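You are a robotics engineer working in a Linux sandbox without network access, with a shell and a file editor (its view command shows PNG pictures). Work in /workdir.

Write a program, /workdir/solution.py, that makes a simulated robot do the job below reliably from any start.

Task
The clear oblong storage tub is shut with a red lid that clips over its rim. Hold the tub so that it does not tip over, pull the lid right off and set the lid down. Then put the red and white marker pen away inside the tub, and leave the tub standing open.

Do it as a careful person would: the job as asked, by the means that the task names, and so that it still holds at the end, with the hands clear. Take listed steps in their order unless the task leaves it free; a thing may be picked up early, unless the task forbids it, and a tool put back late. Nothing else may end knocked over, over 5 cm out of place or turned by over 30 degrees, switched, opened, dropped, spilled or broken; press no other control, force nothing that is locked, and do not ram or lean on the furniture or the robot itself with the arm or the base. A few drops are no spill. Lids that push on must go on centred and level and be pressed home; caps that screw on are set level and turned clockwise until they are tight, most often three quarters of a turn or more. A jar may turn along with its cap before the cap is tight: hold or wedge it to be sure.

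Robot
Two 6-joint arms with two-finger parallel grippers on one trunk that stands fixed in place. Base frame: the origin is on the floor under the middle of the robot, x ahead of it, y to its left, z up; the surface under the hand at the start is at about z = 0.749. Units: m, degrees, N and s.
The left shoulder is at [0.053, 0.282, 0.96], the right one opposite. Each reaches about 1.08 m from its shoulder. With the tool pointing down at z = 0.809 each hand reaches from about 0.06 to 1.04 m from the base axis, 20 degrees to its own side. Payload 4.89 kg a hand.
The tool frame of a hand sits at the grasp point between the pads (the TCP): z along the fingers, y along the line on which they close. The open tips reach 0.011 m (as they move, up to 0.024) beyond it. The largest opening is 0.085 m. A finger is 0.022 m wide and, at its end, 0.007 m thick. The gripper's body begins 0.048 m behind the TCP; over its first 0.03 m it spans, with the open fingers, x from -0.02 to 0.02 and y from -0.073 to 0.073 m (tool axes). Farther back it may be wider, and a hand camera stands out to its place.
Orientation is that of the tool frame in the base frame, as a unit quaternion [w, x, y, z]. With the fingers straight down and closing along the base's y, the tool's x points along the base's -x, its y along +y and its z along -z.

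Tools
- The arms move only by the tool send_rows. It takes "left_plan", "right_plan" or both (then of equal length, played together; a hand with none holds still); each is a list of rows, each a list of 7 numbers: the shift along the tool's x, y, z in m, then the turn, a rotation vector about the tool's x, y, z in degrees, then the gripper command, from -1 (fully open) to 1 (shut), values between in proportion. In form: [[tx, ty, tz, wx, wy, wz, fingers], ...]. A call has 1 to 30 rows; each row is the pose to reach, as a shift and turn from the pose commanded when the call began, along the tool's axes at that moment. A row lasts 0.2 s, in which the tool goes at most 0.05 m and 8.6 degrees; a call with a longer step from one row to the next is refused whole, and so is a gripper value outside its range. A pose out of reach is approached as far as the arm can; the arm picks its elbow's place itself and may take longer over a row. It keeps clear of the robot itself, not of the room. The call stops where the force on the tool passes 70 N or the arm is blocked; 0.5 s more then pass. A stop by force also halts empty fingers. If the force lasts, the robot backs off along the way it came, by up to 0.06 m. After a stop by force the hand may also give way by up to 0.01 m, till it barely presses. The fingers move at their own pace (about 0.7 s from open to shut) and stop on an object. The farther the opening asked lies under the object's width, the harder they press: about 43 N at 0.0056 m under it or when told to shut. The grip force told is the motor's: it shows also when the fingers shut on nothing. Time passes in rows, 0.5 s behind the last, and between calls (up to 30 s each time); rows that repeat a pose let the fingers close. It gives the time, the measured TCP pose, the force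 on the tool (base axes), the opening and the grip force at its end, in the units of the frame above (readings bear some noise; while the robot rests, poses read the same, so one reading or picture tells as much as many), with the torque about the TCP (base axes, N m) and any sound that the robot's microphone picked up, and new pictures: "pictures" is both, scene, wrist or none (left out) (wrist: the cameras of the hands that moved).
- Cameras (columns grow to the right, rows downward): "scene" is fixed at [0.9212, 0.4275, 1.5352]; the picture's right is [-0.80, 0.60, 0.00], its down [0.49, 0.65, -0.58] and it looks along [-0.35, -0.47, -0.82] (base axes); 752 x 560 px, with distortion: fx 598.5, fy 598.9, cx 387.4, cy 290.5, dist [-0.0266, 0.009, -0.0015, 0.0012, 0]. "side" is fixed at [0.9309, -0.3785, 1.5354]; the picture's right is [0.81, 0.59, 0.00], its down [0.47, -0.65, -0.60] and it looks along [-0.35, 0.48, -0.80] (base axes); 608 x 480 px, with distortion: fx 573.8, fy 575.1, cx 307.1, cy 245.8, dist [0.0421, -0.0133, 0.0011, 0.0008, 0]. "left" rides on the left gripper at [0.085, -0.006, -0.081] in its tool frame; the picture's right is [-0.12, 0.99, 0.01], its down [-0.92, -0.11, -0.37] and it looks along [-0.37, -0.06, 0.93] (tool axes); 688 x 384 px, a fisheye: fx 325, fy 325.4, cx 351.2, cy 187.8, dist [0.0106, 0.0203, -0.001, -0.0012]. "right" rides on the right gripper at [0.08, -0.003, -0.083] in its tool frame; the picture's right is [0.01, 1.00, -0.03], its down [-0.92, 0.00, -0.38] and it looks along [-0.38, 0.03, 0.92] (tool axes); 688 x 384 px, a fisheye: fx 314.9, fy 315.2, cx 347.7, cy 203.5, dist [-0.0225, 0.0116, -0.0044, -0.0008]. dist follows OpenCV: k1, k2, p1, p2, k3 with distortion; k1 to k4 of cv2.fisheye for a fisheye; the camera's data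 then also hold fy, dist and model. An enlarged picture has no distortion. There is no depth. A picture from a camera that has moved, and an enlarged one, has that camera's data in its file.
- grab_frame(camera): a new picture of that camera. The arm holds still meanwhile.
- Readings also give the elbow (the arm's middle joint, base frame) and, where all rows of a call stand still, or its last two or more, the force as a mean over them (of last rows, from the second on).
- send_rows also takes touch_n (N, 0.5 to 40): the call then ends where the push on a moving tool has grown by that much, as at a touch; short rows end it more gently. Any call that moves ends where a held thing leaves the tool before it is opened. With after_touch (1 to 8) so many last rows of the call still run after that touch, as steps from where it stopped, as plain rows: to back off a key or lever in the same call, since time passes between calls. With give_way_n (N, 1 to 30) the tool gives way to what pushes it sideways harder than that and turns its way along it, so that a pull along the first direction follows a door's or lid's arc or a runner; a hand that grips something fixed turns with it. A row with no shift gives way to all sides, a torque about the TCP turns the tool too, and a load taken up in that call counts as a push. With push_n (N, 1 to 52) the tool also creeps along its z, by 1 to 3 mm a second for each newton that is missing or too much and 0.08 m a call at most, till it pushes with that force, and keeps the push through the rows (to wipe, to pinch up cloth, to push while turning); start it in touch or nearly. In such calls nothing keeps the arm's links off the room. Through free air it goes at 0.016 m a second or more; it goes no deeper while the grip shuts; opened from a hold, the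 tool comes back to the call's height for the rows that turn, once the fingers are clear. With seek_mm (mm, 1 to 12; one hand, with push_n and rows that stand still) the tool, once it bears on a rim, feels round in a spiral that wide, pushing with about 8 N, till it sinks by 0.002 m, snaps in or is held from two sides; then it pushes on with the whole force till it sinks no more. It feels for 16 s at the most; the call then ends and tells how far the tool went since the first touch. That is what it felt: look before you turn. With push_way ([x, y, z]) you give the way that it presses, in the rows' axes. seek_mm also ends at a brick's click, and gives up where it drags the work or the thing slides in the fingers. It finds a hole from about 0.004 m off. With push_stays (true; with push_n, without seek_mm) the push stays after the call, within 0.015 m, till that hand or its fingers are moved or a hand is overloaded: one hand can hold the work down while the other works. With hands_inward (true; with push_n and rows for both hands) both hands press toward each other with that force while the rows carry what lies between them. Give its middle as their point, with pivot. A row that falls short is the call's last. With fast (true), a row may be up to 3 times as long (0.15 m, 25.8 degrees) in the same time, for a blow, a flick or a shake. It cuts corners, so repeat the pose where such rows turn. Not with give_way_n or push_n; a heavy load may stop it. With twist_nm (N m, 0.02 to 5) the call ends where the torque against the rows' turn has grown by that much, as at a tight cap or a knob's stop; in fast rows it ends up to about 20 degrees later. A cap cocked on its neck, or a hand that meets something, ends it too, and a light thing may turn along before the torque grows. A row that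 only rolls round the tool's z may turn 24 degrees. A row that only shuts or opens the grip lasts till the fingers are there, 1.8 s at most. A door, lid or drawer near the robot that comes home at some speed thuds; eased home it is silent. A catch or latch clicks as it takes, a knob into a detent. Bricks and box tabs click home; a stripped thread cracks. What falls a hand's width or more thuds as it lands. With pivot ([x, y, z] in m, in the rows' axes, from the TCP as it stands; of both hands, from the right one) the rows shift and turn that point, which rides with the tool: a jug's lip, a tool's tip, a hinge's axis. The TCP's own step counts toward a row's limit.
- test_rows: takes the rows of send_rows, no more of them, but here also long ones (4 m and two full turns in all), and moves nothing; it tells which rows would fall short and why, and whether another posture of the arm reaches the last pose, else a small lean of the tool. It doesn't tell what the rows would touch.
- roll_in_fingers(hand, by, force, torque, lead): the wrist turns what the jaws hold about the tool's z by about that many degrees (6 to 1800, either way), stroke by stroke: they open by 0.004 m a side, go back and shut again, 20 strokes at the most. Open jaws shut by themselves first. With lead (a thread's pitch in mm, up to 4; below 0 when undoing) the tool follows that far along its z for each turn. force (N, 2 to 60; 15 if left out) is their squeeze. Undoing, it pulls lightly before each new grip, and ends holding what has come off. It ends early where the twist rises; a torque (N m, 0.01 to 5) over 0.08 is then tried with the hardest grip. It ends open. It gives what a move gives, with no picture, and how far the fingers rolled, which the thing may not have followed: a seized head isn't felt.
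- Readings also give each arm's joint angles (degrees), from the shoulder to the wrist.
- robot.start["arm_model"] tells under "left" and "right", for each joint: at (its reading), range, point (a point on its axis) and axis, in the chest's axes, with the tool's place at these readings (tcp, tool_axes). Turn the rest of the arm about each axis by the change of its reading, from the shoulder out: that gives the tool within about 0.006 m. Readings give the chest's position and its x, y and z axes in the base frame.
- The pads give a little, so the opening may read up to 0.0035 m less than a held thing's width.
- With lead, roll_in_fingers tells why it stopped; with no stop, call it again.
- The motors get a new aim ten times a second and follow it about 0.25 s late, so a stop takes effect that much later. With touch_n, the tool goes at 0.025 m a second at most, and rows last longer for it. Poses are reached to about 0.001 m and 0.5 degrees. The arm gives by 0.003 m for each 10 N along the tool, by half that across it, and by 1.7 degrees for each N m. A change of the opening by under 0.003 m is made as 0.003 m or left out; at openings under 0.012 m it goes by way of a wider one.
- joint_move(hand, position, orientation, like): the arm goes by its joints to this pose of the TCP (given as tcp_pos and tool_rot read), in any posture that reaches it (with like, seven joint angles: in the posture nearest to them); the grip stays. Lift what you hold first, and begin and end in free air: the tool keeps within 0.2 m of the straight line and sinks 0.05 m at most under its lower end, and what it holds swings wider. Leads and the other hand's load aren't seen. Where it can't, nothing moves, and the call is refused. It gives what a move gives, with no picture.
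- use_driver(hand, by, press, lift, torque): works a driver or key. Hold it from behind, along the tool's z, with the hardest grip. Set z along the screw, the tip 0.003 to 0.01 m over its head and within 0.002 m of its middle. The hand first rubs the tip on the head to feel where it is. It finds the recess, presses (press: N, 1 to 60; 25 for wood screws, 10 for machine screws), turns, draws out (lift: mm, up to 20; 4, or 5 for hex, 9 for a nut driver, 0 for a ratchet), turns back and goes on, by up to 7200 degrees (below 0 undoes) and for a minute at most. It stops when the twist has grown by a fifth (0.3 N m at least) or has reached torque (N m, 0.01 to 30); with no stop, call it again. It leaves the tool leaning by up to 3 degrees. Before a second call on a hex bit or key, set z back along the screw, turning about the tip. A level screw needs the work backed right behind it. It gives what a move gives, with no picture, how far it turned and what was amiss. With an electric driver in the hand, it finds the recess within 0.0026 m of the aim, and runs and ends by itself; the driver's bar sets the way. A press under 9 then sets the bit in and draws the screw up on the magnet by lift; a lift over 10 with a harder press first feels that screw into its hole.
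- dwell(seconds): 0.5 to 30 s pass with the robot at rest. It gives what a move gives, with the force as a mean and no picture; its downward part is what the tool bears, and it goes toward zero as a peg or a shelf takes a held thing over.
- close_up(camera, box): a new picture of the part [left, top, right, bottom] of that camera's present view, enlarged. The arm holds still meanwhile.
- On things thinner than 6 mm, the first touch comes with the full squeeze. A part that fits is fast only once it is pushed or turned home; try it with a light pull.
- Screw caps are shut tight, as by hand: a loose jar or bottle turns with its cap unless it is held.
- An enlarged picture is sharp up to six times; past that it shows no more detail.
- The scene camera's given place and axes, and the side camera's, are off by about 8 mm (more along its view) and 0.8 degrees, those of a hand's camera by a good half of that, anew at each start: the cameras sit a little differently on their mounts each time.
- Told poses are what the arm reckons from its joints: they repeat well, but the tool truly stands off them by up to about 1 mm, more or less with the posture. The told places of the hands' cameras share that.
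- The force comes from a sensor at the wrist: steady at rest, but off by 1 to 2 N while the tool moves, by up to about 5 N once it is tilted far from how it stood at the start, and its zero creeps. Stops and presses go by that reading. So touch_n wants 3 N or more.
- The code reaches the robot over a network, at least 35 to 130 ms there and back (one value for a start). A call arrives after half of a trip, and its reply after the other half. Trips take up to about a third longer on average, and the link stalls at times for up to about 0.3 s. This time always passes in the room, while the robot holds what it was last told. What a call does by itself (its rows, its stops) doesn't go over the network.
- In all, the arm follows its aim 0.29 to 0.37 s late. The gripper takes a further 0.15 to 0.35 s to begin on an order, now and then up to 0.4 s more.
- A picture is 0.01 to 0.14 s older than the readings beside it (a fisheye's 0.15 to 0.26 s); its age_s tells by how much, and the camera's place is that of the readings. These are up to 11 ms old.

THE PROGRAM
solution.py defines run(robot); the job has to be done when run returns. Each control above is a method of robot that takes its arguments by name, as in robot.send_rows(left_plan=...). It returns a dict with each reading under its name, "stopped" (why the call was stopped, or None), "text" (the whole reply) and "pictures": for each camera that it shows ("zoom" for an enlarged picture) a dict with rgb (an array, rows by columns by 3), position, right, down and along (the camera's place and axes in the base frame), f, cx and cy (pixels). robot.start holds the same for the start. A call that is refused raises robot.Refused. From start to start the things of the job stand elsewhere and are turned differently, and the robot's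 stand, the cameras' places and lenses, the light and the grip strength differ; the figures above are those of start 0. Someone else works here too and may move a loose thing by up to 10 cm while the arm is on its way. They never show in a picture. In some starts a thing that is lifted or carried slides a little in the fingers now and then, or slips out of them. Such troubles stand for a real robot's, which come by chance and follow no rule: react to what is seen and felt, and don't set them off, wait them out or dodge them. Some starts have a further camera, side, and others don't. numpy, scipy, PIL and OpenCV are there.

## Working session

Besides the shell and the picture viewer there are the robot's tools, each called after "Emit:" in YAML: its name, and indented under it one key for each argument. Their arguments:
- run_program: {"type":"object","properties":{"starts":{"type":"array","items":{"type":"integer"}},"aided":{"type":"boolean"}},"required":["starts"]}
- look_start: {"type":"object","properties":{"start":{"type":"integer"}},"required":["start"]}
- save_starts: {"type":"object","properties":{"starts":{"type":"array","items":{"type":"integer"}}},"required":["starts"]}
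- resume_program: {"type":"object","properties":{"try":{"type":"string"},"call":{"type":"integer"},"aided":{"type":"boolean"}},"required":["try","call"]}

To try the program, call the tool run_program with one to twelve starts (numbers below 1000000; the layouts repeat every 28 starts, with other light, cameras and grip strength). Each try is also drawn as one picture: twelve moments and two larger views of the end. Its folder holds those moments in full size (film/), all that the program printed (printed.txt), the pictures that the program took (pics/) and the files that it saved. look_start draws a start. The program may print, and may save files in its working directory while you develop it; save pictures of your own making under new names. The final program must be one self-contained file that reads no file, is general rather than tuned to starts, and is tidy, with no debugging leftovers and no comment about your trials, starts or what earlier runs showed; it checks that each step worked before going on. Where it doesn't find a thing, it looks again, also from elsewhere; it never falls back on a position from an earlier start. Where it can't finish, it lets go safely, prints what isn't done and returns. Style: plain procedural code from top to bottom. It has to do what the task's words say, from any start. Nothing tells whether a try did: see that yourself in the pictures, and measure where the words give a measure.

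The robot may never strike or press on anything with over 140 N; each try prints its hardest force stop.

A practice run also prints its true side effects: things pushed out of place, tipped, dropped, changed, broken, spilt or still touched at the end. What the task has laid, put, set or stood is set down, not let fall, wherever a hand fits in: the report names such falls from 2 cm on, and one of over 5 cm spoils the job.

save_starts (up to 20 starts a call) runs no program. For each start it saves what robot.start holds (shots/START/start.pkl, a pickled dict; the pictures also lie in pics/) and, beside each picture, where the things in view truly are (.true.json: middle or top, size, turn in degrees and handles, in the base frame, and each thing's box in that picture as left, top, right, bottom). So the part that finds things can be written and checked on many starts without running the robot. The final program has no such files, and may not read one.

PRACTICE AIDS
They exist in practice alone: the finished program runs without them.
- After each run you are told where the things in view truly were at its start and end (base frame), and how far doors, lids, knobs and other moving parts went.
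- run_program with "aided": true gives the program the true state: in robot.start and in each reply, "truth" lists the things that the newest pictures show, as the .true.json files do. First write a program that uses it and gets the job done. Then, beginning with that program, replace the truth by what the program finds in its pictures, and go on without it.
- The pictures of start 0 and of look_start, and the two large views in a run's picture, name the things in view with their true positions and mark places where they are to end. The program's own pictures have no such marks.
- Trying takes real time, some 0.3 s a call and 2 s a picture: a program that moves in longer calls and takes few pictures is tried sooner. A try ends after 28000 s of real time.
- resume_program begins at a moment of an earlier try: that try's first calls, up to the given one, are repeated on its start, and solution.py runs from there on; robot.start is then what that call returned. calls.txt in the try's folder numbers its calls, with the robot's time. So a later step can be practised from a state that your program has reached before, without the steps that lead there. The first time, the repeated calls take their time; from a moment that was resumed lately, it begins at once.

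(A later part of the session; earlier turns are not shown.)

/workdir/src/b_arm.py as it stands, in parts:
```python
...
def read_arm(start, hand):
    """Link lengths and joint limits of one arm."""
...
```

```bash
cd /workdir && cat src/d_find.py src/e_map.py
```

```text
# ---------------------------------------------------------------- finding things

# Points whose hull is each thing's shape, and level rings just outside, just inside and well inside it.
BODIES = {
    "lid": np.vstack([rounded_oblong(LID_HALF, LID_CORNER, z, inset)
                      for z, inset in [(0, 0), (0.0148, 0), (LID_HEIGHT, 0.003)]]),
    "tub": np.vstack([rounded_oblong(TUB_HALF, TUB_CORNER, z, inset)
                      for z, inset in [(0, 0.016), (0.0585, 0), (TUB_HEIGHT, 0.002)]]),
    "pen": np.vstack([np.roll(radius * heading(np.arange(0, 360, 15)), 1, 1) + [x, 0, 0]
                      for x, radius in [(-PEN_HALF[0], 0.0083), (0.062, PEN_RADIUS), (PEN_HALF[0], 0.005)]])}
RINGS = {thing: np.array([spaced(rounded_oblong(half, corner, z, inset), 40) for inset in insets])
         for thing, half, corner, z, insets in [("lid", LID_HALF, LID_CORNER, 0.01, (-0.016, 0.006, 0.024)),
                                                ("tub", TUB_HALF, TUB_CORNER, TUB_HEIGHT, (-0.008, 0.003, 0.003)),
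                                                ("pen", PEN_HALF, 0.008, 0, (-0.009, 0.005, 0.007))]}


def is_red(thing, points):
    """Which points of a thing are red; the others are pale."""
    if thing == "pen":
        return (points[:, 0] < PEN_BARREL[0]) | (points[:, 0] > PEN_BARREL[1])
    return np.full(len(points), thing == "lid")


def table_grid(centre, reach):
    """A level square grid of points round a centre."""
    marks = np.arange(-reach, reach, CELL)
    return centre + np.stack([*np.meshgrid(marks, marks, indexing="ij"), np.zeros((len(marks),) * 2)], -1)


def spot(view, thing, centre, reach):
    """The level pose near a centre, and at its height, where the view looks most like the thing.

    It comes after a likeness: about 1 where red parts are redder and pale parts paler than what lies round them.
    """
    rings, margin = RINGS[thing], int(0.12 / CELL)
    grid = table_grid(centre + rings[0, 0] * UP, reach + margin * CELL)
    pixels, size = project(view, grid), len(grid) - 2 * margin
    red, pale, grey = (read_pixels(image, pixels) / 0.1 for image in (view.red, view.pale, view.grey - 0.6))
    shade = np.maximum(red, 0.3)
    found = []
    for angle in range(0, 360 if thing == "pen" else 180, 6):
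        pose = aimed(np.zeros(3), UP, heading(angle))
        votes = {}
        for red_here, probes in zip(is_red(thing, rings[1]), to_base(pose, rings).swapaxes(0, 1)):
            out, rim, mid = (np.s_[i:i + size, j:j + size] for i, j, _ in np.rint(probes / CELL).astype(int) + margin)
            if red_here:
                contrast = np.minimum(red[rim], red[mid]) - shade[out]
            else:
                contrast = np.minimum(pale[rim] - pale[out], grey[mid])
            votes.setdefault(red_here, []).append(np.minimum(np.fmax(contrast, -0.5), 1))
        likeness = np.min([sum(part) / len(part) for part in votes.values()], axis=0)
        place = grid[margin:-margin, margin:-margin].reshape(-1, 3)[likeness.argmax()]
        found.append((likeness.max(), shifted(pose, [*place[:2], centre[2]])))
    return max(found, key=itemgetter(0))


def outline(view, thing, pose, span):
    """Points of a thing's silhouette, their outward normals, and where the picture has that edge."""
    body = BODIES[thing]
    sight = aimed(view.pose[:3, 3], unit(pose[:3, 3] - view.pose[:3, 3]), view.pose[:3, 0])
    rays = to_own(sight, to_base(pose, body))
    points = spaced(body[cv2.convexHull(np.float32(rays[:, :2] / rays[:, 2:]), returnPoints=False)[:, 0]], 120)
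    pixels = project(view, to_base(pose, points))
    along = unit(np.roll(pixels, -1, 0) - np.roll(pixels, 1, 0))
    normals = np.column_stack([along[:, 1], -along[:, 0]])
    offsets = np.arange(-span - 2, span + 2.1, 0.5)
    scan = pixels[:, None] + offsets[:, None] * normals[:, None]
    tone = np.where(is_red(thing, points)[:, None], read_pixels(view.red, scan), read_pixels(view.pale, scan))
    colour = read_pixels(view.colour, scan)
    fall = np.nan_to_num(tone[:, :-8] - tone[:, 8:])
    slope = np.nan_to_num(np.linalg.norm(colour[:, 3:-5] - colour[:, 5:-3], axis=-1))
    offsets = offsets[4:-4]
    weight = slope ** 2 * (np.abs(offsets - offsets[fall.argmax(1), None]) <= 2) + 1e-9
    edges = pixels + normals * (weight @ offsets / weight.sum(1))[:, None]
    on_flap = (thing == "lid") & (np.abs(points[:, 0]) > LID_HALF[0] - 0.01) & (np.abs(points[:, 1]) < 0.028)
    keep = (fall.max(1) > 0.04) & ~on_flap
    in_picture = np.count_nonzero(np.isfinite(tone).all(1) & ~on_flap)
    return points[keep], normals[keep], edges[keep], max(in_picture, len(points) // 2)


def fit(views, thing, pose, free=(0, 1, 5), mount=None):
    """Fit a thing's silhouette to views, changing the listed parts of its pose.

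    With a mount error given, the views are of one hand camera and that error is fitted too.
    Returns the pose, the mount error and the share of the outline that fits in the worst view.
    """
    free = list(free)
    mount_spread = np.array([0.004, 0.004, 0.009, 0.45, 0.45, 0.7])
    pose_scale = np.array([0.004] * 3 + [1.0] * 3)[free]

    def unpack(values):
        step = np.zeros(6)
        step[free] = values[6:] * pose_scale
        return stepped(pose, step), None if mount is None else values[:6] * mount_spread

    def misses(values):
        trial, error = unpack(values)
        cameras = [view.pose if error is None else stepped(view.told, error) for view in views]
        return [np.nan_to_num(((project(view, to_base(trial, points), camera) - edges) * normals).sum(1), nan=9.0)
                for view, camera, (points, normals, edges, _) in zip(views, cameras, outlines)]

    for span in (24, 12, 5, 3)[thing != "lid":]:
        outlines = [outline(view, thing, pose, span) for view in views]
        first = np.r_[np.zeros(6) if mount is None else mount / mount_spread, np.zeros(len(free))]
        values = least_squares(lambda v: np.r_[np.concatenate(misses(v)), v[:6], 0.01 * v[6:]], first,
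                               loss="cauchy", f_scale=span / 4, max_nfev=25).x
        share = min(np.count_nonzero(np.abs(miss) < 1.5) / seen[3] for miss, seen in zip(misses(values), outlines))
        pose, mount = unpack(values)
        if mount is not None:
            for view in views:
                view.pose = stepped(view.told, mount)
    return pose, mount, share


def sight(view, thing, centre, reach):
    """The thing's pose near a centre, after a rating from 0 to 1 of how well the view bears it out."""
    score, pose = spot(view, thing, centre, reach)
    if score < 0.35:
        return 0.0, None
    pose, _, share = fit([view], thing, pose)
    return score * share, pose


def look(job, cameras, thing, centre, reach):
    """The thing's pose from the first of these cameras that shows it well, or None."""
    best = 0.4, None
    for camera in cameras:
        best = max(best, sight(take_view(job, camera), thing, centre, reach), key=itemgetter(0))
        if best[0] > 0.65:
            break
    return best[1]


def search(job, thing, height, hands):
    """A rough pose of a thing anywhere on the table. The hands look from elsewhere till a camera shows it."""
    centre = np.array([0.65, 0.0, height])
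    pose = look(job, job.all_cameras, thing, centre, 0.8)
    for inward, hand in product((25, 0, 50), hands):
        if pose is not None:
            break
        arm = job.arms[hand]
        outward = heading(inward * np.sign(arm.offset))
        swing_to(job, hand, aimed(arm.base + 0.6 * outward + 0.15 * UP, dipped(outward, 80), -outward))
        pose = look(job, job.all_cameras, thing, centre, 0.8)
        rest(job, hand)
    if pose is None:
        raise Setback(f"the {thing} was not found")
    return pose


# ---------------------------------------------------------------- the room on the table

def roughness(view, grid):
    """How fast hue and brightness change across a grid in the table's plane; NaN where it is not seen."""
    colour = np.log(read_pixels(cv2.GaussianBlur(view.colour, (0, 0), 1.0), project(view, grid)) + 20)
    colour -= 0.7 * colour.mean(-1, keepdims=True)
    return np.sqrt(sum((slope ** 2).sum(-1) for slope in np.gradient(colour, axis=(0, 1))))


def front_edge(grid, rough, tub):
    """The sharpest straight line in front of the tub, as a pose with x into the table."""
    own = to_own(tub, grid)
    near = np.linalg.norm(own, axis=-1) < 0.4
    sharp, seen = np.nansum(np.minimum(rough, 0.1), 0)[near], np.isfinite(rough).sum(0)[near]
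    bins = np.arange(-0.3, -0.05, CELL)
    lines = []
    for angle in np.arange(-50, 50, 0.5):
        depth = own[near] @ heading(angle)
        means = np.histogram(depth, bins, weights=sharp)[0] / (np.histogram(depth, bins, weights=seen)[0] + 50)
        lines.append((means.max(), angle, bins[means.argmax()] + CELL / 2))
    _, angle, depth = max(lines)
    return tub @ aimed(depth * heading(angle), UP, heading(angle))


def chart_table(views, tub, pen):
    """Find the table's edge, and the bare table as the smooth surface that the tub stands on.

    Tub and pen are left out of the chart; all else that is not seen to be bare counts as clutter.
    """
    grid = table_grid(tub[:3, 3], 0.7)
    rough = np.array([roughness(view, grid) for view in views])
    edge = front_edge(grid, rough, tub)
    depth = to_own(edge, grid)[..., 0]
    from_tub = beyond(tub, TUB_HALF, grid)
    bare = (depth < 0.03) | (from_tub < 0.04) | (beyond(pen, PEN_HALF, grid) < 0.02)
    for smooth in rough < 0.02:
        patches, count = ndimage.label(ndimage.binary_opening(smooth & (depth > 0.01) & (from_tub > 0.04)))
        along_edge = np.bincount(patches[(depth < 0.08) & (from_tub < 0.45)], minlength=count + 1)
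        bare |= ndimage.binary_dilation((patches > 0) & (along_edge[patches] > 200), iterations=2)
    clumps, _ = ndimage.label(ndimage.binary_opening(~bare))
    area = (clumps > 0) * np.bincount(clumps.ravel())[clumps] * CELL ** 2
    from_any, from_big = (CELL * (ndimage.distance_transform_edt(area < least) -
                                  ndimage.distance_transform_edt(area >= least)) for least in (0.025 ** 2, 0.055 ** 2))
    return SimpleNamespace(edge=edge, corner=grid[0, 0], from_any=from_any, from_big=from_big)


def charted(job, distances, points):
    """How far, seen from above, points lie from the clutter."""
    return np.nan_to_num(read_pixels(distances.T, (points - job.table.corner)[..., :2] / CELL), nan=0.5)


def depth_of(job, points):
    """How far behind the table's front edge points lie."""
    return to_own(job.table.edge, points)[..., 0]


def footprint(pose, half):
    return to_base(pose, spaced(rounded_oblong(half, half[1] / 2, 0), 30))


def followed(job, hand, poses, flip=1):
    """The steps of a way with the arm's posture at each, or None if the arm cannot follow it."""
    way = filled_in(poses, 0.04, 15)
    stances = [posture(job.arms[hand], pose, flip) for pose in way]
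    if not all(stances) or np.abs(np.diff([stance.joints for stance in stances], axis=0)).max(initial=0) > 50:
        return None
    return list(zip(way, stances))


def arm_balls(steps):
    """Balls (centre and radius) that cover hand, wrist and lower forearm at each step of a way."""
    centres = [[*to_base(pose, HAND_BALLS[:, :3]), stance.wrist, stance.knuckle, stance.cuff,
                (3 * stance.cuff + stance.elbow) / 4] for pose, stance in steps]
    return np.column_stack([np.concatenate(centres), np.tile([*HAND_BALLS[:, 3], *[JOINT_RADIUS] * 4], len(steps))])


def clearance(job, hand, poses, others=np.zeros((0, 4))):
    """The arm's least distance from the clutter and from other balls along a way; -inf if it cannot go there."""
    steps = followed(job, hand, poses)
    if steps is None:
        return -np.inf
    balls = arm_balls(steps)
    centres, radii = balls[:, :3], balls[:, 3]
    from_clutter = np.maximum(charted(job, job.table.from_big, centres), centres[:, 2] - job.tub[2, 3] - CLUTTER_HEIGHT)
    from_others = (cdist(centres, others[:, :3]) - others[:, 3]).min(1, initial=1.0)
    return (np.minimum(from_clutter, from_others) - radii).min()


def best_choice(choices, cost, room, what):
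    """The choice with the most room for its cost. Room beyond AMPLE_ROOM counts for nothing."""
    best, chosen = -np.inf, None
    for choice in sorted(choices, key=lambda choice: cost(*choice)):
        if AMPLE_ROOM - cost(*choice) <= best:
            break
        worth = min(room(*choice), AMPLE_ROOM) - cost(*choice)
        if worth > best:
            best, chosen = worth, choice
    if chosen is None:
        raise Setback(f"there is no way to {what}")
    return chosen
```

```bash
cd /workdir && cat src/f_tub.py src/g_lid.py
```

```text
# ---------------------------------------------------------------- holding the tub

def holder_way(tub):
    """The holder's way to the tub's near end: in free air, looking, in front of it, and gripping."""
    grip = aimed([-0.05, 0, 0.021], dipped(AHEAD, 24), UP)
    return [tub @ shifted(grip, by) for by in ([-0.095, 0, 0.16], [-0.095, 0, 0.06], [-0.075, 0, 0], [0, 0, 0])]


def survey(job):
    """Find lid and pen roughly, and give the tub to the nearer hand."""
    job.lid = search(job, "lid", ROUGH_TABLE_Z + LID_SEAT, HANDS)
    job.pen = search(job, "pen", ROUGH_TABLE_Z + PEN_RADIUS, HANDS)
    job.holder, job.opener = sorted(HANDS, key=lambda hand: np.linalg.norm(job.lid[:3, 3] - job.arms[hand].base))
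    job.side = 1 if job.holder == "left" else -1
    rest(job, job.opener)


def facing_away(job, pose):
    """Of an oblong's two like poses, the one whose x points away from the holder's shoulder."""
    outward = pose[:3, 3] - job.arms[job.holder].base
    return pose if pose[:3, 0] @ outward > 0 else turned(pose, pose[:3, 3], UP, 180)


def measure_shut_tub(job, views):
    """Fit the lid, and the mount of the holder's camera, to the views. Tells whether they all agree."""
    lid, mount, share = fit(views, "lid", job.lid, (0, 1, 2, 5), job.mounts[job.holder])
    if share > 0.65:
        job.lid, job.mounts[job.holder] = facing_away(job, lid), mount
        job.tub = shifted(job.lid, -LID_SEAT * UP)
    return share > 0.65


def view_shut_tub(job):
    """Look down on the lid from three sides. Tells whether it was seen to lie still."""
    job.top_views = []
    for turn in (80, 0, -80):
        facing = heading(bearing(facing_away(job, job.lid)[:3, 0]) + job.side * turn)
        swing_to(job, job.holder, viewpoint(job, job.holder, job.lid[:3, 3], 0.29, facing))
        job.top_views.append(take_view(job, job.holder))
        rating, lid = sight(job.top_views[-1], "lid", job.lid[:3, 3], 0.35)
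        if rating < 0.4:
            job.lid = search(job, "lid", job.lid[2, 3], [job.holder])
            return False
        job.lid = lid
    return measure_shut_tub(job, job.top_views)


def close_in_on_tub(job):
    """Slip the jaws round the tub, measuring it at each stage, and grip it. Tells whether it is held."""
    hand, views = job.holder, list(job.top_views)
    for stage, stride in (1, 0.02), (2, 0.01), (3, 0.005):
        if not move(job, hand, holder_way(job.tub)[stage], stride=stride, touch_n=6):
            return False
        views.append(take_view(job, hand))
        if not measure_shut_tub(job, views):
            return False
    set_jaws(job, hand, 0)
    return abs(opening(job, hand) - TUB_WAIST) < 0.004


def leave_tub(job):
    """Open the holder and take it back the way it came."""
    set_jaws(job, job.holder, FULLY_OPEN)
    free, _, front, _ = holder_way(job.tub)
    if tool_pose(job, job.holder)[2, 3] < front[2, 3] + 0.02:
        travel(job, job.holder, front, stride=0.008)
    travel(job, job.holder, free)


def hold_tub(job):
    for _ in range(TRIES):
        if not view_shut_tub(job):
            continue
        way = holder_way(job.tub)
        job.flip = -1 if followed(job, job.holder, way, -1) else 1
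        swing_to(job, job.holder, way[0], job.flip)
        if close_in_on_tub(job):
            job.home = job.tub
            return
        leave_tub(job)
    raise Setback("the tub could not be gripped")


def slide_tub(job, tub):
    """Slide the held tub over the table."""
    if not np.allclose(job.tub, tub):
        travel(job, job.holder, holder_way(tub)[-1], stride=0.008, swing=2.5)
    job.tub = tub


def release_tub(job):
    slide_tub(job, job.home)
    leave_tub(job)


# ---------------------------------------------------------------- the lid

def clamp_pose(job, lid, dip):
    """The opener's pose with one finger over and one under the lid's long edge."""
    inward = job.side * LEFTWARD
    z = dipped(inward, dip)
    return lid @ aimed(-0.0387 * inward + 0.006 * UP - TIP * z, z, -AHEAD)


def opener_way(job, lid):
    """The opener's way: in free air, beside the lid, clamping, peeling it about its far edge, and lifting it."""
    inward = job.side * lid[:3, 1]
    clamp = clamp_pose(job, lid, 30)
    beside = shifted(clamp, -0.05 * clamp[:3, 2])
    free = shifted(beside, 0.17 * UP + 0.08 * level(job.arms[job.opener].base - beside[:3, 3]))
    hinge = lid[:3, 3] + 0.046 * inward + 0.01 * UP
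    peel = [turned(clamp, hinge, np.cross(UP, inward), angle) for angle in (5, 10, 15, 20)]
    return [free, beside, clamp, *peel, shifted(peel[-1], 0.025 * UP + 0.008 * inward)]


def chart_strip(job):
    """Have the opener look over the table on its side of the tub, and chart it."""
    target = to_base(job.tub, [0.03, -0.28 * job.side, 0])
    swing_to(job, job.opener, viewpoint(job, job.opener, target, 0.44, job.tub[:3, 0]))
    view = take_view(job, job.opener)
    rating, pen = sight(view, "pen", on_table(job, job.pen[:3, 3], PEN_RADIUS), 0.25)
    if rating > 0.4:
        job.pen = pen
    job.table = chart_table([*job.top_views, view], job.tub, job.pen)


def on_table(job, point, height):
    return np.r_[point[:2], job.tub[2, 3] + height]


def plan_opening(job):
    """The nearest place for the tub where the opener reaches its lid with room to spare."""
    edge, pen = job.table.edge, footprint(job.pen, PEN_HALF)

    def placed(slide, pull, turn):
        return shifted(turned(job.home, job.home[:3, 3], UP, turn), -edge[:3, :2] @ [pull, job.side * slide])

    def room(*choice):
        tub = placed(*choice)
        arm_room = clearance(job, job.opener, opener_way(job, shifted(tub, LID_SEAT * UP)))
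        slide = [holder_way(job.home)[-1], holder_way(tub)[-1]]
        if arm_room == -np.inf or not followed(job, job.holder, slide, job.flip):
            return -np.inf
        from_pen = min(beyond(step, LID_HALF, pen).min() for step in filled_in([job.home, tub], 0.04, 15))
        return min(arm_room, charted(job, job.table.from_any, footprint(tub, LID_HALF)).min(), from_pen - 0.01)

    pulls = np.arange(0, max(depth_of(job, job.home[:3, 3]) - 0.085, 0.01), 0.03)
    return placed(*best_choice(product(np.arange(0, 0.31, 0.02), pulls, range(-40, 41, 5)),
                               lambda slide, pull, turn: 0.06 * (slide + pull) + 0.0002 * abs(turn),
                               room, "reach the lid with the other hand"))


def lid_is_on_tub(job):
    """Whether the holder's camera sees red over the near part of the tub's mouth."""
    view = take_view(job, job.holder)
    mouth = table_grid(np.array([-0.035, 0, TUB_HEIGHT]), 0.025)
    return np.nanmean(read_pixels(view.red, project(view, to_base(job.tub, mouth)))) > 0.1


def pull_lid_off(job):
    hand = job.opener
    chart_strip(job)
    slide_tub(job, plan_opening(job))
    job.lid = shifted(job.tub, LID_SEAT * UP)
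    free, beside, clamp, *peel = opener_way(job, job.lid)
    swing_to(job, hand, free)
    for _ in range(TRIES):
        job.jaws[hand] = 0.036
        travel(job, hand, beside)
        move(job, hand, clamp, stride=0.003, touch_n=5)
        set_jaws(job, hand, 0)
        if holds(job, hand) and move(job, hand, *peel, stride=0.003, swing=2) and holds(job, hand):
            return
        set_jaws(job, hand, 0.036)
        here = tool_pose(job, hand)
        travel(job, hand, shifted(here, -0.05 * level(here[:3, 2])), stride=0.008)
    raise Setback("the lid did not come off")


def lay_way(job, lid):
    """The opener's way with the lid: clear of the tub, just above a spot, down on it, and away empty."""
    clear = clamp_pose(job, job.tub @ shifted(np.eye(4), [0.01, -0.11 * job.side, 0.085]), 38)
    down = clamp_pose(job, shifted(lid, 0.004 * UP), 38)
    return [clear, shifted(down, 0.03 * UP), down, shifted(down, 0.15 * UP - 0.04 * level(down[:3, 2]))]


def plan_lid_spot(job):
    """A pose for the lid on bare table, clear of edge, tub, pen and clutter."""
    edge, pen = job.table.edge, footprint(job.pen, PEN_HALF)
    holder = arm_balls(followed(job, job.holder, holder_way(job.tub)[-1:], job.flip))

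    def placed(aside, depth, turn):
        place = [depth, to_own(edge, job.tub[:3, 3])[1] - job.side * aside, LID_FLAPS]
        return edge @ aimed(place, UP, heading(job.side * turn))

    def room(*choice):
        lid = placed(*choice)
        rim = footprint(lid, LID_HALF)
        under_hand = shifted(lid, -0.11 * job.side * lid[:3, 1])
        least = min(depth_of(job, rim).min() - 0.01, charted(job, job.table.from_any, rim).min() - 0.005,
                    beyond(job.tub, TUB_HALF, rim).min() - 0.035, beyond(job.home, TUB_HALF, rim).min() - 0.035,
                    beyond(lid, LID_HALF, pen).min() - 0.03, beyond(under_hand, (0.025, 0.07), pen).min() - 0.01)
        return min(least, clearance(job, job.opener, lay_way(job, lid), holder)) if least > 0 else -np.inf

    return placed(*best_choice(product(np.arange(0.14, 0.6, 0.02), np.arange(0.07, 0.2, 0.01), range(-90, 31, 15)),
                               lambda aside, depth, turn: 0.02 * aside + 0.01 * abs(depth - 0.12) + 0.00004 * abs(turn),
                               room, "set the lid down"))


def set_lid_down(job):
    hand = job.opener
    pen = look(job, job.all_cameras, "pen", on_table(job, job.pen[:3, 3], PEN_RADIUS), 0.25)
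    if pen is not None and gap(pen, job.pen)[0] > 0.035:
        job.pen = pen
    job.lid = plan_lid_spot(job)
    clear, low, down, away = lay_way(job, job.lid)
    if move(job, hand, clear, low, stride=0.015, swing=5):
        move(job, hand, shifted(down, -0.012 * UP), stride=0.002, touch_n=4)
        here = tool_pose(job, hand)
        job.jaws[hand] = 0.032
        eased = shifted(here, 0.006 * np.sign(here[2, 1]) * here[:3, 1] + 0.001 * UP)
        move(job, hand, eased, stride=0.002)
        travel(job, hand, shifted(eased, -0.03 * level(here[:3, 2])), stride=0.004)
    travel(job, hand, away)
    rise_to_rest(job, hand)
    if lid_is_on_tub(job):
        raise Setback("the lid is still on the tub")


def rise_to_rest(job, hand):
    """Take a hand up over the table's edge, well above the clutter, and then back to its shoulder."""
    here, inward = tool_pose(job, hand)[:3, 3], job.table.edge[:3, 0]
    place = on_table(job, here - depth_of(job, here) * inward, 0)
    swing_to(job, hand, viewpoint(job, hand, place, 0.42, level(place - job.arms[hand].base)))
    rest(job, hand)
```

```bash
cd /workdir && cat src/h_pen.py src/y_run.py src/z_dev.py dev.py t.py
```

```text
# ---------------------------------------------------------------- the pen

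def view_from_above(job, place, turn):
    facing = heading(bearing(job.table.edge[:3, 0]) + turn)
    swing_to(job, job.holder, viewpoint(job, job.holder, on_table(job, place, 0), 0.38, facing))
    return take_view(job, job.holder)


def locate_tub(job):
    """Measure where the open tub stands."""
    for turn in (0, 50, -50):
        rating, tub = sight(view_from_above(job, job.tub[:3, 3], turn), "tub", job.tub[:3, 3], 0.2)
        if rating > 0.4:
            job.tub = facing_away(job, tub)
            return
    raise Setback("the open tub was not seen standing on the table")


def locate_pen(job):
    """Measure the pen's place, height and slope from two sides, searching for it if it has gone."""
    for turn in (0, 40, -40):
        place = job.pen[:3, 3]
        views = [view_from_above(job, place, turn + aside) for aside in (45, -45)]
        rating, pen = max((sight(view, "pen", on_table(job, place, height), 0.25)
                           for view, height in product(views, (PEN_RADIUS, 0.04, 0.07))), key=itemgetter(0))
        if rating < 0.4:
            job.pen = search(job, "pen", job.tub[2, 3] + PEN_RADIUS, [job.holder])
            continue
        fitted, _, share = fit(views, "pen", pen, (0, 1, 2, 4, 5))
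        job.pen = fitted if share > 0.6 else pen
        if share > 0.6:
            return
    raise Setback("the pen was not seen clearly")


def pen_close_by(view, pen, free=(0, 1, 5)):
    """Measure a pen of which only a part shows, and which may have slid lengthwise. None if it is not there."""
    fits = [fit([view], "pen", shifted(pen, slide * pen[:3, 0]), free) for slide in np.linspace(-0.048, 0.048, 13)]
    pose, _, share = max(fits, key=itemgetter(2))
    return pose if share > 0.5 else None


def pen_way(job, end, pitch, roll):
    """The way to pinch the pen with the fingertips: over open table, just above the pen, and at it."""
    centre, along = job.pen[:3, 3], end * job.pen[:3, 0]
    grip = aimed(centre + 0.017 * UP, -UP, along)
    grip = turned(turned(grip, centre, np.cross(UP, along), pitch), centre, along, roll)
    sag = np.abs(np.sin(np.radians([pitch, roll]))) @ [0.011, 0.016]
    grip = shifted(grip, -max(sag - 0.0015, 0) * grip[:3, 2])
    hover = shifted(grip, -0.05 * grip[:3, 2])
    inward = job.table.edge[:3, 0]
    return [shifted(hover, 0.07 * UP + (OPEN_DEPTH - depth_of(job, centre)) * inward), hover, grip]


def plan_pinch(job):
    """Toward which of the pen's ends the camera points, and how the hand leans along and across the pen."""
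    rims = np.vstack([footprint(shifted(job.tub, TUB_HEIGHT * UP), TUB_HALF), footprint(job.lid, LID_HALF)])
    rims = np.column_stack([rims, np.zeros(len(rims))])
    return best_choice(product((1, -1), range(-20, 21, 5), (0, -6, 6, -12, 12)),
                       lambda end, pitch, roll: 0.0005 * abs(pitch) + 0.0008 * abs(roll),
                       lambda *pinch: clearance(job, job.holder, pen_way(job, *pinch), rims), "reach the pen")


def pen_lies_still(job):
    pen = pen_close_by(take_view(job, job.holder), job.pen)
    if pen is None or gap(pen, job.pen)[0] > 0.008:
        return False
    job.pen = pen
    return True


def pick_pen_up(job):
    """Tells whether the pen is in the fingers. Ends over open table either way."""
    hand = job.holder
    if job.pen[2, 3] - job.tub[2, 3] < PEN_RADIUS + 0.007:
        job.pen = aimed(on_table(job, job.pen[:3, 3], PEN_RADIUS), UP, job.pen[:3, 0])
    pinch = plan_pinch(job)
    gate, hover, _ = pen_way(job, *pinch)
    swing_to(job, hand, gate)
    job.jaws[hand] = 0.04
    travel(job, hand, hover, stride=0.02)
    if pen_lies_still(job):
        _, hover, grip = pen_way(job, *pinch)
        if not move(job, hand, hover, grip, stride=0.004, touch_n=4):
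            move(job, hand, shifted(tool_pose(job, hand), 0.003 * UP))
        if gap(tool_pose(job, hand), grip)[0] < 0.007 and pen_lies_still(job):
            set_jaws(job, hand, 0)
            job.in_hand = np.linalg.inv(tool_pose(job, hand)) @ job.pen
    move(job, hand, hover, shifted(gate, -0.035 * UP), stride=0.015)
    return holds(job, hand)


def tub_way(job, end):
    """The poses that hold the pen level over the tub's middle, inside its rim and on its floor."""
    along = job.in_hand[:3, 0] * np.sign(job.in_hand[0, 0])
    in_tool = aimed(job.in_hand[:3, 3], unit(np.cross(along, LEFTWARD)), along)
    floor = job.tub @ aimed((TUB_FLOOR + PEN_RADIUS) * UP, -UP, end * AHEAD) @ np.linalg.inv(in_tool)
    return [shifted(floor, 0.075 * UP), shifted(floor, 0.022 * UP), floor]


def aim_pen(job):
    """Bring the pen over the tub's middle, measuring both there. Returns the way down, or None if the pen is lost."""
    hand = job.holder
    for _ in range(TRIES):
        here = tool_pose(job, hand)
        end, = best_choice([(1,), (-1,)], lambda end: 0.00005 * gap(here, tub_way(job, end)[0])[1],
                           lambda end: clearance(job, hand, [here, *tub_way(job, end)]), "bring the pen to the tub")
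        above = tub_way(job, end)[0]
        move(job, hand, above, stride=0.02)
        if not holds(job, hand):
            return None
        view, tool = take_view(job, hand), tool_pose(job, hand)
        pen = pen_close_by(view, tool @ job.in_hand, (0, 1, 2, 4, 5))
        if pen is not None:
            job.in_hand = np.linalg.inv(tool) @ pen
        tub, _, share = fit([view], "tub", job.tub)
        if share < 0.55:
            locate_tub(job)
            continue
        job.tub = tub
        if gap(above, tub_way(job, end)[0])[0] < 0.008:
            return tub_way(job, end)
    raise Setback("the pen could not be lined up with the tub")


def lower_pen(job):
    """Lower the pen into the tub as far as the hand fits in, and let go of it there."""
    hand = job.holder
    for _ in range(TRIES):
        way = aim_pen(job)
        if way is None:
            return
        above, inside, floor = way
        if move(job, hand, above, inside, stride=0.003, touch_n=3):
            move(job, hand, floor, stride=0.0012, touch_n=3)
            job.jaws[hand] = opening(job, hand) + 0.007
            move(job, hand, shifted(tool_pose(job, hand), 0.003 * UP), stride=0.0008)
        move(job, hand, above, stride=0.008)
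        if not holds(job, hand):
            return
    raise Setback("the pen does not go down into the tub")


def pen_is_inside(job):
    ends = to_own(job.tub, to_base(job.pen, np.outer([1, -1], PEN_HALF[0] * AHEAD)))
    return (np.abs(ends) < [*TUB_HALF, TUB_HEIGHT - 2 * PEN_RADIUS]).all()


def stow_pen(job):
    for _ in range(TRIES + 1):
        locate_tub(job)
        locate_pen(job)
        if pen_is_inside(job):
            rest(job, job.holder)
            return
        if pick_pen_up(job):
            lower_pen(job)
            job.pen = tool_pose(job, job.holder) @ job.in_hand
        move(job, job.holder, shifted(tool_pose(job, job.holder), 0.05 * UP))
    raise Setback("the pen did not get into the tub")


# ---------------------------------------------------------------- the job

def begin(robot):
    """The record of what is known about robot and things."""
    start = robot.start
    job = SimpleNamespace(robot=robot, now=start, jaws=dict.fromkeys(HANDS, FULLY_OPEN),
                          arms={hand: read_arm(start, hand) for hand in HANDS},
                          mounts={camera: np.zeros(6) for camera in start["pictures"]},
                          all_cameras=sorted(start["pictures"], key=lambda camera: camera in HANDS))
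    job.cameras = {hand: np.linalg.inv(tool_pose(job, hand)) @ make_view(start["pictures"][hand]).told
                   for hand in HANDS}
    return job


def run(robot):
    job = begin(robot)
    survey(job)
    hold_tub(job)
    pull_lid_off(job)
    set_lid_down(job)
    release_tub(job)
    stow_pen(job)


# ---- development tracing
import pickle as _pk, sys as _sys
np.set_printoptions(precision=4,suppress=True,linewidth=200)
_LOG=[]; _TR={}; _F=open('trace.txt','w'); _print=print
def _tr(*a): _print(*a,file=_F,flush=True)
def _p(pose): return 'None' if pose is None else f'{pose[:3,3].round(4)} yaw {bearing(pose[:3,0]):.1f} pitch {np.degrees(np.arcsin(pose[2,0])):.1f}'
def _t(thing):
    t=_TR.get({'lid':'lid','tub':'trimmings tub','pen':'marker pen'}[thing]); return '' if t is None else f"| true {t['centre']} {t['yaw']} tilt {t['tilt']} z {t['foot_top_z']}"
class _Bot:
    def __init__(s,r): s.r=r; s.start=r.start; s.Refused=r.Refused; s.n=0; s.last=r.start
    def __getattr__(s,name):
        def call(**kw):
            s.n+=1; r=getattr(s.r,name)(**kw); f=_sys._getframe(1); names=[]
            while f and f.f_code.co_name not in('run','<module>'):
                if f.f_code.co_name[0] not in '<_': names.append(f.f_code.co_name)
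                f=f.f_back
            who='/'.join(names[::-1])
            for t in r.get('truth',[]): _TR[t['name']]=t
            if name=='grab_frame':
                _LOG.append((s.n,who,kw['camera'],{k:v for k,v in r['pictures'][kw['camera']].items() if k!='rgb'},r.get('truth'),_JOB[0].mounts[kw['camera']].copy(),{h:tool_pose(_JOB[0],h) for h in HANDS})); _tr(s.n,who,kw['camera'])
            elif name!='dwell':
                h=kw.get('hand') or ('left' if 'left_plan' in kw else 'right')
                ex=[l[:160] for l in r['text'].split('\n') if l.strip() and not l.startswith(('left','right','chest','t:','truth'))]
                _tr(s.n,who,h[0],'t',r['t'],r[h+'_tcp_pos'],'F',r[h+'_force'],'w',r[h+'_width'],'STOP '+str(r['stopped']) if r['stopped'] else '',ex or '')
            return r
        return call
_fit,_sight,_best,_run,_begin,_chart=fit,sight,best_choice,run,begin,chart_table
_JOB=[]
def begin(robot):
    _JOB.append(_begin(robot)); return _JOB[0]
def fit(views,thing,pose,*a):
    r=_fit(views,thing,pose,*a)
    if _sys._getframe(1).f_code.co_name!='sight': _tr('     fit',thing,len(views),_p(r[0]),'share %.2f'%r[2],'' if r[1] is None else r[1],_t(thing))
    return r
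def sight(view,thing,*a):
    r=_sight(view,thing,*a); _tr('     sight',thing,'%.2f'%r[0],_p(r[1]),_t(thing)); return r
def best_choice(choices,cost,room,what):
    import time; t=time.process_time(); r=_best(choices,cost,room,what); _tr('     CHOICE',what,np.round(r,3),'room %.3f'%room(*r),'%.1fs'%(time.process_time()-t)); return r
def chart_table(views,tub,pen):
    tb=_chart(views,tub,pen); g=table_grid(tub[:3,3],0.7)
    im=np.uint8(np.nan_to_num(read_pixels(views[-1].colour,project(views[-1],g))))[:,:,::-1].copy()
    m=tb.from_any<0; im[m]=im[m]//2+np.uint8([100,0,0]); im[np.abs(to_own(tb.edge,g)[...,0])<0.002]=(0,255,0)
    cv2.imwrite('chart.png',im); _tr('     edge',_p(tb.edge),'tub depth',to_own(tb.edge,tub[:3,3])[0].round(3)); return tb
def run(robot):
    try: _run(_Bot(robot))
    finally: _pk.dump(_LOG,open('log.pkl','wb'))
import glob,pickle,time,sys,json
exec(''.join(open(f).read() for f in sorted(glob.glob('/workdir/src/[a-y]_*.py'))))
np.set_printoptions(precision=4,suppress=True,linewidth=200)
def logs():
    for f in sorted(glob.glob('/workdir/runs/013*/**/log.pkl',recursive=True)):
        log,st=pickle.load(open(f,'rb')); T={t['name']:t for t in st['truth']}
        yield f.split('/')[3],log,st,T
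def tubpose(t): return aimed(np.array([*t['centre'][:2],(t['foot_top_z'][0]+t['centre'][2]-0.0303+t['foot_top_z'][1]-0.0606)/3]),UP,heading(t['yaw']))
def err(a,b):
    s=step_between(a,b if a[:3,0]@b[:3,0]>0 else stepped(b,np.array([0,0,0,0,0,180.]))); return np.r_[s[:3]*1000,s[5]].round(1)
def loadpic(f):
    d=json.load(open(f.replace('.png','.json'))); d={k:(np.array(v) if isinstance(v,list) else v) for k,v in d.items()}
    d['rgb']=cv2.imread(f)[:,:,::-1].copy(); return d
def ortho(v,pose,hx,hy,res=0.0002,z=0):
    xs,ys=np.arange(-hx,hx,res),np.arange(hy,-hy,-res)
    g=np.stack([*np.meshgrid(xs,ys),np.full((len(ys),len(xs)),z)],-1)
    return np.uint8(np.clip(np.nan_to_num(read_pixels(v.colour,project(v,to_base(pose,g)))),0,255))[:,:,::-1].copy()
def shots(pattern,key=''):
    for d in sorted(glob.glob('/workdir/runs/'+pattern)):
        try: log=pickle.load(open(d+'/log.pkl','rb'))
        except Exception: continue
        files=[f for f in sorted(glob.glob(d+'/pics/*.png')) if '/000_' not in f][-len(log):]
        for (n,who,cam,lens,truth,mount,tools),f0 in zip(log,files):
            if key in who+':'+cam:
                f=[f0]; assert cam in f0
                if f: yield SimpleNamespace(name=f"{d.split('/')[-1]}/{n}",who=who,cam=cam,view=make_view({**lens,'rgb':cv2.imread(f[0])[:,:,::-1].copy()},mount),T={t['name']:t for t in truth or []},tools=tools,file=f[0])
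def rebuild(d):
    from tr import truth
    ss=list(shots(d)); n=int(d.split('start')[1])%28; st=pickle.load(open(f'/workdir/shots/{n if n<14 else 0}/start.pkl','rb'))
    top=[s for s in ss if 'view_shut_tub' in s.who][-3:]; strip=[s for s in ss if 'chart_strip' in s.who][0]
    T={k:v for s in ss[:ss.index(strip)+1] for k,v in s.T.items()} if 0 else {k:v for s in [ss[0],ss[1],*top,strip] for k,v in s.T.items()}
    job=begin(SimpleNamespace(start=st)); job.holder,job.opener,job.side='left','right',1
    job.now=dict(st); job.now['left_joint angles']=[0,0,0,0,0,-30,0]
    job.tub=job.home=facing_away(job,tubpose(T['trimmings tub'])); p=T['marker pen']; job.pen=aimed(np.array(p['centre']),UP,heading(p['yaw']))
    job.table=chart_table([s.view for s in top+[strip]],job.tub,job.pen); return job
def pose_at(arm,j):
    side=np.sign(arm.offset); pan,lean,_,bend,q4,q5,q6=j
    ahead=heading(side*pan); across=np.cross(UP,ahead)
    cuff=arm.base+arm.upper*dipped(ahead,lean-90)+arm.fore*dipped(ahead,lean+bend-90)
    link=dipped(ahead,lean+bend-q4)
    z=side*across*np.cos(np.radians(q5))+np.cross(across,link)*np.sin(np.radians(q5))
    return stepped(aimed(cuff+arm.offset*across+arm.link*link+arm.tool*z,z,-link),np.array([0,0,0,0,0,side*q6]))
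def bulge(arm,p,f,q,g):
    a,b=posture(arm,p,f).joints,posture(arm,q,g).joints
    assert gap(pose_at(arm,a),p)[1]<0.1 and gap(pose_at(arm,b),q)[0]<1e-3,(gap(pose_at(arm,a),p),gap(pose_at(arm,b),q))
    P=np.array([pose_at(arm,a+(b-a)*t)[:3,3] for t in np.linspace(0,1,21)]); d=P[-1]-P[0]
    t=np.clip((P-P[0])@d/(d@d),0,1)
    return round(float(np.linalg.norm(P-P[0]-t[:,None]*d,axis=1).max()),3),round(float(min(P[0,2],P[-1,2])-P[:,2].min()),3)
from dev import *
rng=np.random.default_rng(0)
for n in (0,2,3,5,6,9):
    job=rebuild(f'015_start{n}'); h=job.home; pen0=job.pen; e=job.table.edge
    for k in range(5):
        job.home=job.tub=h if k==0 else e@aimed(np.array([rng.choice([0.08,0.08,0.14]),rng.uniform(-0.08,0.08),0]),UP,heading(rng.uniform(-25,25)))
        job.pen=pen0 if k==0 else e@aimed(np.array([rng.uniform(0.07,0.17),to_own(e,job.tub[:3,3])[1]-rng.uniform(0.19,0.45),0.009]),UP,heading(rng.uniform(0,360)))
        t=time.time()
        try:
            job.tub=plan_opening(job); r1=clearance(job,'right',opener_way(job,shifted(job.tub,LID_SEAT*UP)))
            job.lid=plan_lid_spot(job); r2=clearance(job,'right',lay_way(job,job.lid))
            print(n,k,step_between(e,job.home)[[0,1,5]].round(2),np.round(gap(job.home,job.tub),2),'%.3f %.3f'%(r1,r2),step_between(e,job.lid)[[0,1,5]].round(2),plan_pinch(job),'%.1fs'%(time.time()-t))
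        except Setback as x: print(n,k,x)
```

```bash
cd /workdir && sed -i "s/job.holder,job.opener,job.side='left','right',1/job.holder,job.opener,job.side,job.flip='left','right',1,-1/" dev.py && timeout 550 python t.py; cat src/*.py > solution.py
```

```text
0 0 [  0.08   0.   -11.5 ] [0. 0.] 0.058 0.061 [  0.12  -0.18 -30.  ] (-1, 10, 0) 0.2s
0 1 [  0.14  -0.04 -22.95] [0. 0.] 0.046 0.022 [ 0.12 -0.22  0.  ] (1, 0, 0) 0.0s
0 2 [ 0.08  0.02 11.47] [ 0. 15.] 0.028 0.022 [  0.12  -0.16 -30.  ] (1, 0, 0) 0.2s
0 3 there is no way to reach the lid with the other hand
0 4 [  0.08   0.01 -10.01] [0. 0.] 0.055 0.020 [  0.17  -0.35 -30.  ] (1, 0, 0) 0.6s
2 0 [  0.08  -0.   -17.  ] [0. 0.] 0.092 0.020 [  0.12  -0.38 -45.  ] (1, 0, 0) 1.1s
2 1 [0.08 0.02 5.77] [0. 5.] 0.030 0.069 [  0.14  -0.16 -30.  ] (1, 0, 0) 0.2s
2 2 [0.14 0.03 7.52] [ 0.04 10.  ] 0.020 0.062 [  0.12  -0.45 -75.  ] (1, 0, 0) 1.6s
2 3 [ 0.08  0.   -9.49] [0. 0.] 0.068 0.120 [  0.16  -0.2  -60.  ] (1, 0, 0) 0.6s
2 4 [ 0.14 -0.02  3.58] [ 0. 15.] 0.021 0.041 [  0.12  -0.56 -90.  ] (1, 0, 0) 1.4s
3 0 [ 0.08  0.   -6.5 ] [0. 0.] 0.050 0.077 [  0.12  -0.22 -45.  ] (1, 0, 0) 0.3s
3 1 [  0.14   0.06 -13.64] [0.06 0.  ] 0.028 0.027 [  0.12  -0.32 -30.  ] (-1, 0, 0) 0.5s
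3 2 [  0.08   0.05 -13.03] [0. 0.] 0.031 0.036 [  0.12  -0.29 -30.  ] (1, 5, 0) 0.4s
3 3 [ 0.08 -0.01 14.82] [0. 5.] 0.024 0.009 [  0.12  -0.37 -45.  ] (1, 0, 0) 2.9s
3 4 [  0.08  -0.05 -20.46] [0. 0.] 0.101 0.030 [  0.14  -0.51 -75.  ] (1, 0, 0) 1.4s
5 0 [  0.09   0.   -11.  ] [0. 0.] 0.061 0.064 [  0.13  -0.48 -75.  ] (1, 0, 0) 1.5s
5 1 [ 0.14  0.07 -6.74] [0.03 5.  ] 0.024 0.088 [  0.11  -0.13 -60.  ] (1, 0, 0) 0.3s
5 2 [ 0.08 -0.01 22.73] [ 0. 15.] 0.026 0.038 [  0.12  -0.49 -75.  ] (1, 0, 0) 1.4s
5 3 [ 0.08  0.07 -2.  ] [0. 0.] 0.022 0.058 [  0.13  -0.41 -60.  ] (1, 0, 0) 1.3s
5 4 [ 0.14  0.05 -4.27] [0.03 5.  ] 0.026 0.081 [  0.12  -0.15 -45.  ] (1, 0, 0) 0.2s
6 0 [  0.07   0.   -13.  ] [0. 0.] 0.026 0.030 [  0.18  -0.2  -90.  ] (1, 0, 0) 0.4s
6 1 [ 0.08  0.04 21.37] [ 0. 35.] 0.028 0.026 [  0.12  -0.28 -30.  ] (-1, 0, 0) 0.4s
6 2 [ 0.08  0.08 22.86] [ 0. 35.] 0.026 0.025 [  0.12  -0.12 -30.  ] (-1, 0, 0) 0.4s
6 3 [  0.08  -0.   -13.38] [0. 0.] 0.022 0.024 [  0.12  -0.18 -15.  ] (1, 0, -12) 0.2s
6 4 [ 0.14  0.01 -2.86] [ 0. 25.] 0.034 0.046 [  0.11  -0.41 -75.  ] (1, 0, 0) 0.9s
9 0 [0.08 0.   4.5 ] [ 0.06 15.  ] 0.027 0.078 [ 0.12 -0.54  0.  ] (1, 0, 0) 0.5s
9 1 [ 0.08 -0.08 10.96] [ 0. 20.] 0.022 0.020 [ 0.13 -0.24  0.  ] (1, 0, 0) 0.1s
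9 2 there is no way to reach the lid with the other hand
9 3 [0.08 0.07 3.11] [ 0.14 20.  ] 0.049 0.042 [ 0.12 -0.33  0.  ] (1, 0, 6) 0.6s
9 4 there is no way to reach the lid with the other hand
```

```bash
cd /workdir && sed -i "s/except Setback as x: print(n,k,x)/except Setback as x:\n            w=holder_way(job.home); print(n,k,x,step_between(e,job.home)[[0,1,5]].round(2),[bool(followed(job,'left',w,f)) for f in (-1,1)],[None if posture(job.arms['left'],p,-1) is None else posture(job.arms['left'],p,-1).joints.round() for p in w], job.home[:3,3], bearing(job.home[:3,0]))/" t.py && timeout 550 python t.py | grep "no way"; python -c "
from dev import *
st=pickle.load(open('shots/0/start.pkl','rb')); print(read_arm(st,'left'))
import glob,json
for n in range(14):
    T={}
    for f in glob.glob(f'shots/{n}/pics/*.true.json'):
        j=json.load(open(f))
        for t in (j if isinstance(j,list) else j.get('things',[])): T[t['name']]=t
    print(n,[(k,T[k]['centre'],T[k]['yaw']) for k in T if k in('trimmings tub','marker pen')])
"
```

```text
0 3 there is no way to reach the lid with the other hand [  0.14   0.06 -23.32] [False, True] [None, None, None, None] [0.9194 0.1537 0.749 ] -68.82072123472679
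9 2 there is no way to reach the lid with the other hand [  0.08   0.07 -21.7 ] [False, True] [None, None, None, None] [0.5829 0.6688 0.7407] -29.19587516379626
9 4 there is no way to reach the lid with the other hand [  0.08  -0.04 -18.77] [False, True] [None, None, None, None] [0.5683 0.5573 0.7407] -26.27226470823582
namespace(base=array([0.0603, 0.4199, 0.9601]), offset=np.float64(-0.13402642144422397), upper=np.float64(0.42500039292843916), fore=np.float64(0.39200397702528755), link=np.float64(0.09996921598732486), tool=np.float64(0.24208651999784317), limits=array([[-170.,  170.],
       [ -95.,  112.],
       [   0.,    0.],
       [   2.,  164.],
       [ -66.,  273.],
       [-170.,  170.],
       [-175.,  175.]]))
0 [('trimmings tub', [0.837, 0.156, 0.779], -57.0), ('marker pen', [0.714, -0.175, 0.758], 31.0)]
1 [('trimmings tub', [0.865, 0.086, 0.785], -35.0), ('marker pen', [0.646, -0.158, 0.764], -141.0)]
2 [('trimmings tub', [0.863, 0.267, 0.786], -57.0), ('marker pen', [0.773, 0.077, 0.765], -112.0)]
3 [('trimmings tub', [0.817, 0.216, 0.787], -47.0), ('marker pen', [0.529, -0.155, 0.766], -80.0)]
4 [('trimmings tub', [0.873, 0.081, 0.779], -50.0), ('marker pen', [0.754, -0.098, 0.758], 5.0)]
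5 [('trimmings tub', [0.851, 0.104, 0.776], -55.0), ('marker pen', [0.639, -0.099, 0.755], -84.0)]
6 [('trimmings tub', [0.81, 0.124, 0.778], -59.0), ('marker pen', [0.545, -0.082, 0.757], -164.0)]
7 [('trimmings tub', [0.874, 0.157, 0.783], -25.0), ('marker pen', [0.784, -0.026, 0.762], 140.0)]
8 [('trimmings tub', [0.849, 0.117, 0.79], -48.0), ('marker pen', [0.729, -0.038, 0.769], -61.0)]
9 [('trimmings tub', [0.572, 0.601, 0.771], -3.0), ('marker pen', [0.584, 0.317, 0.75], -7.0)]
10 [('trimmings tub', [0.868, 0.0, 0.786], -50.0), ('marker pen', [0.663, -0.193, 0.765], 20.0)]
11 [('trimmings tub', [0.828, 0.121, 0.788], -60.0), ('marker pen', [0.584, -0.1, 0.766], 72.0)]
12 [('trimmings tub', [0.856, 0.216, 0.79], -42.0), ('marker pen', [0.597, -0.089, 0.769], -130.0)]
13 [('trimmings tub', [0.856, 0.107, 0.779], -45.0), ('marker pen', [0.71, -0.228, 0.758], 72.0)]
```

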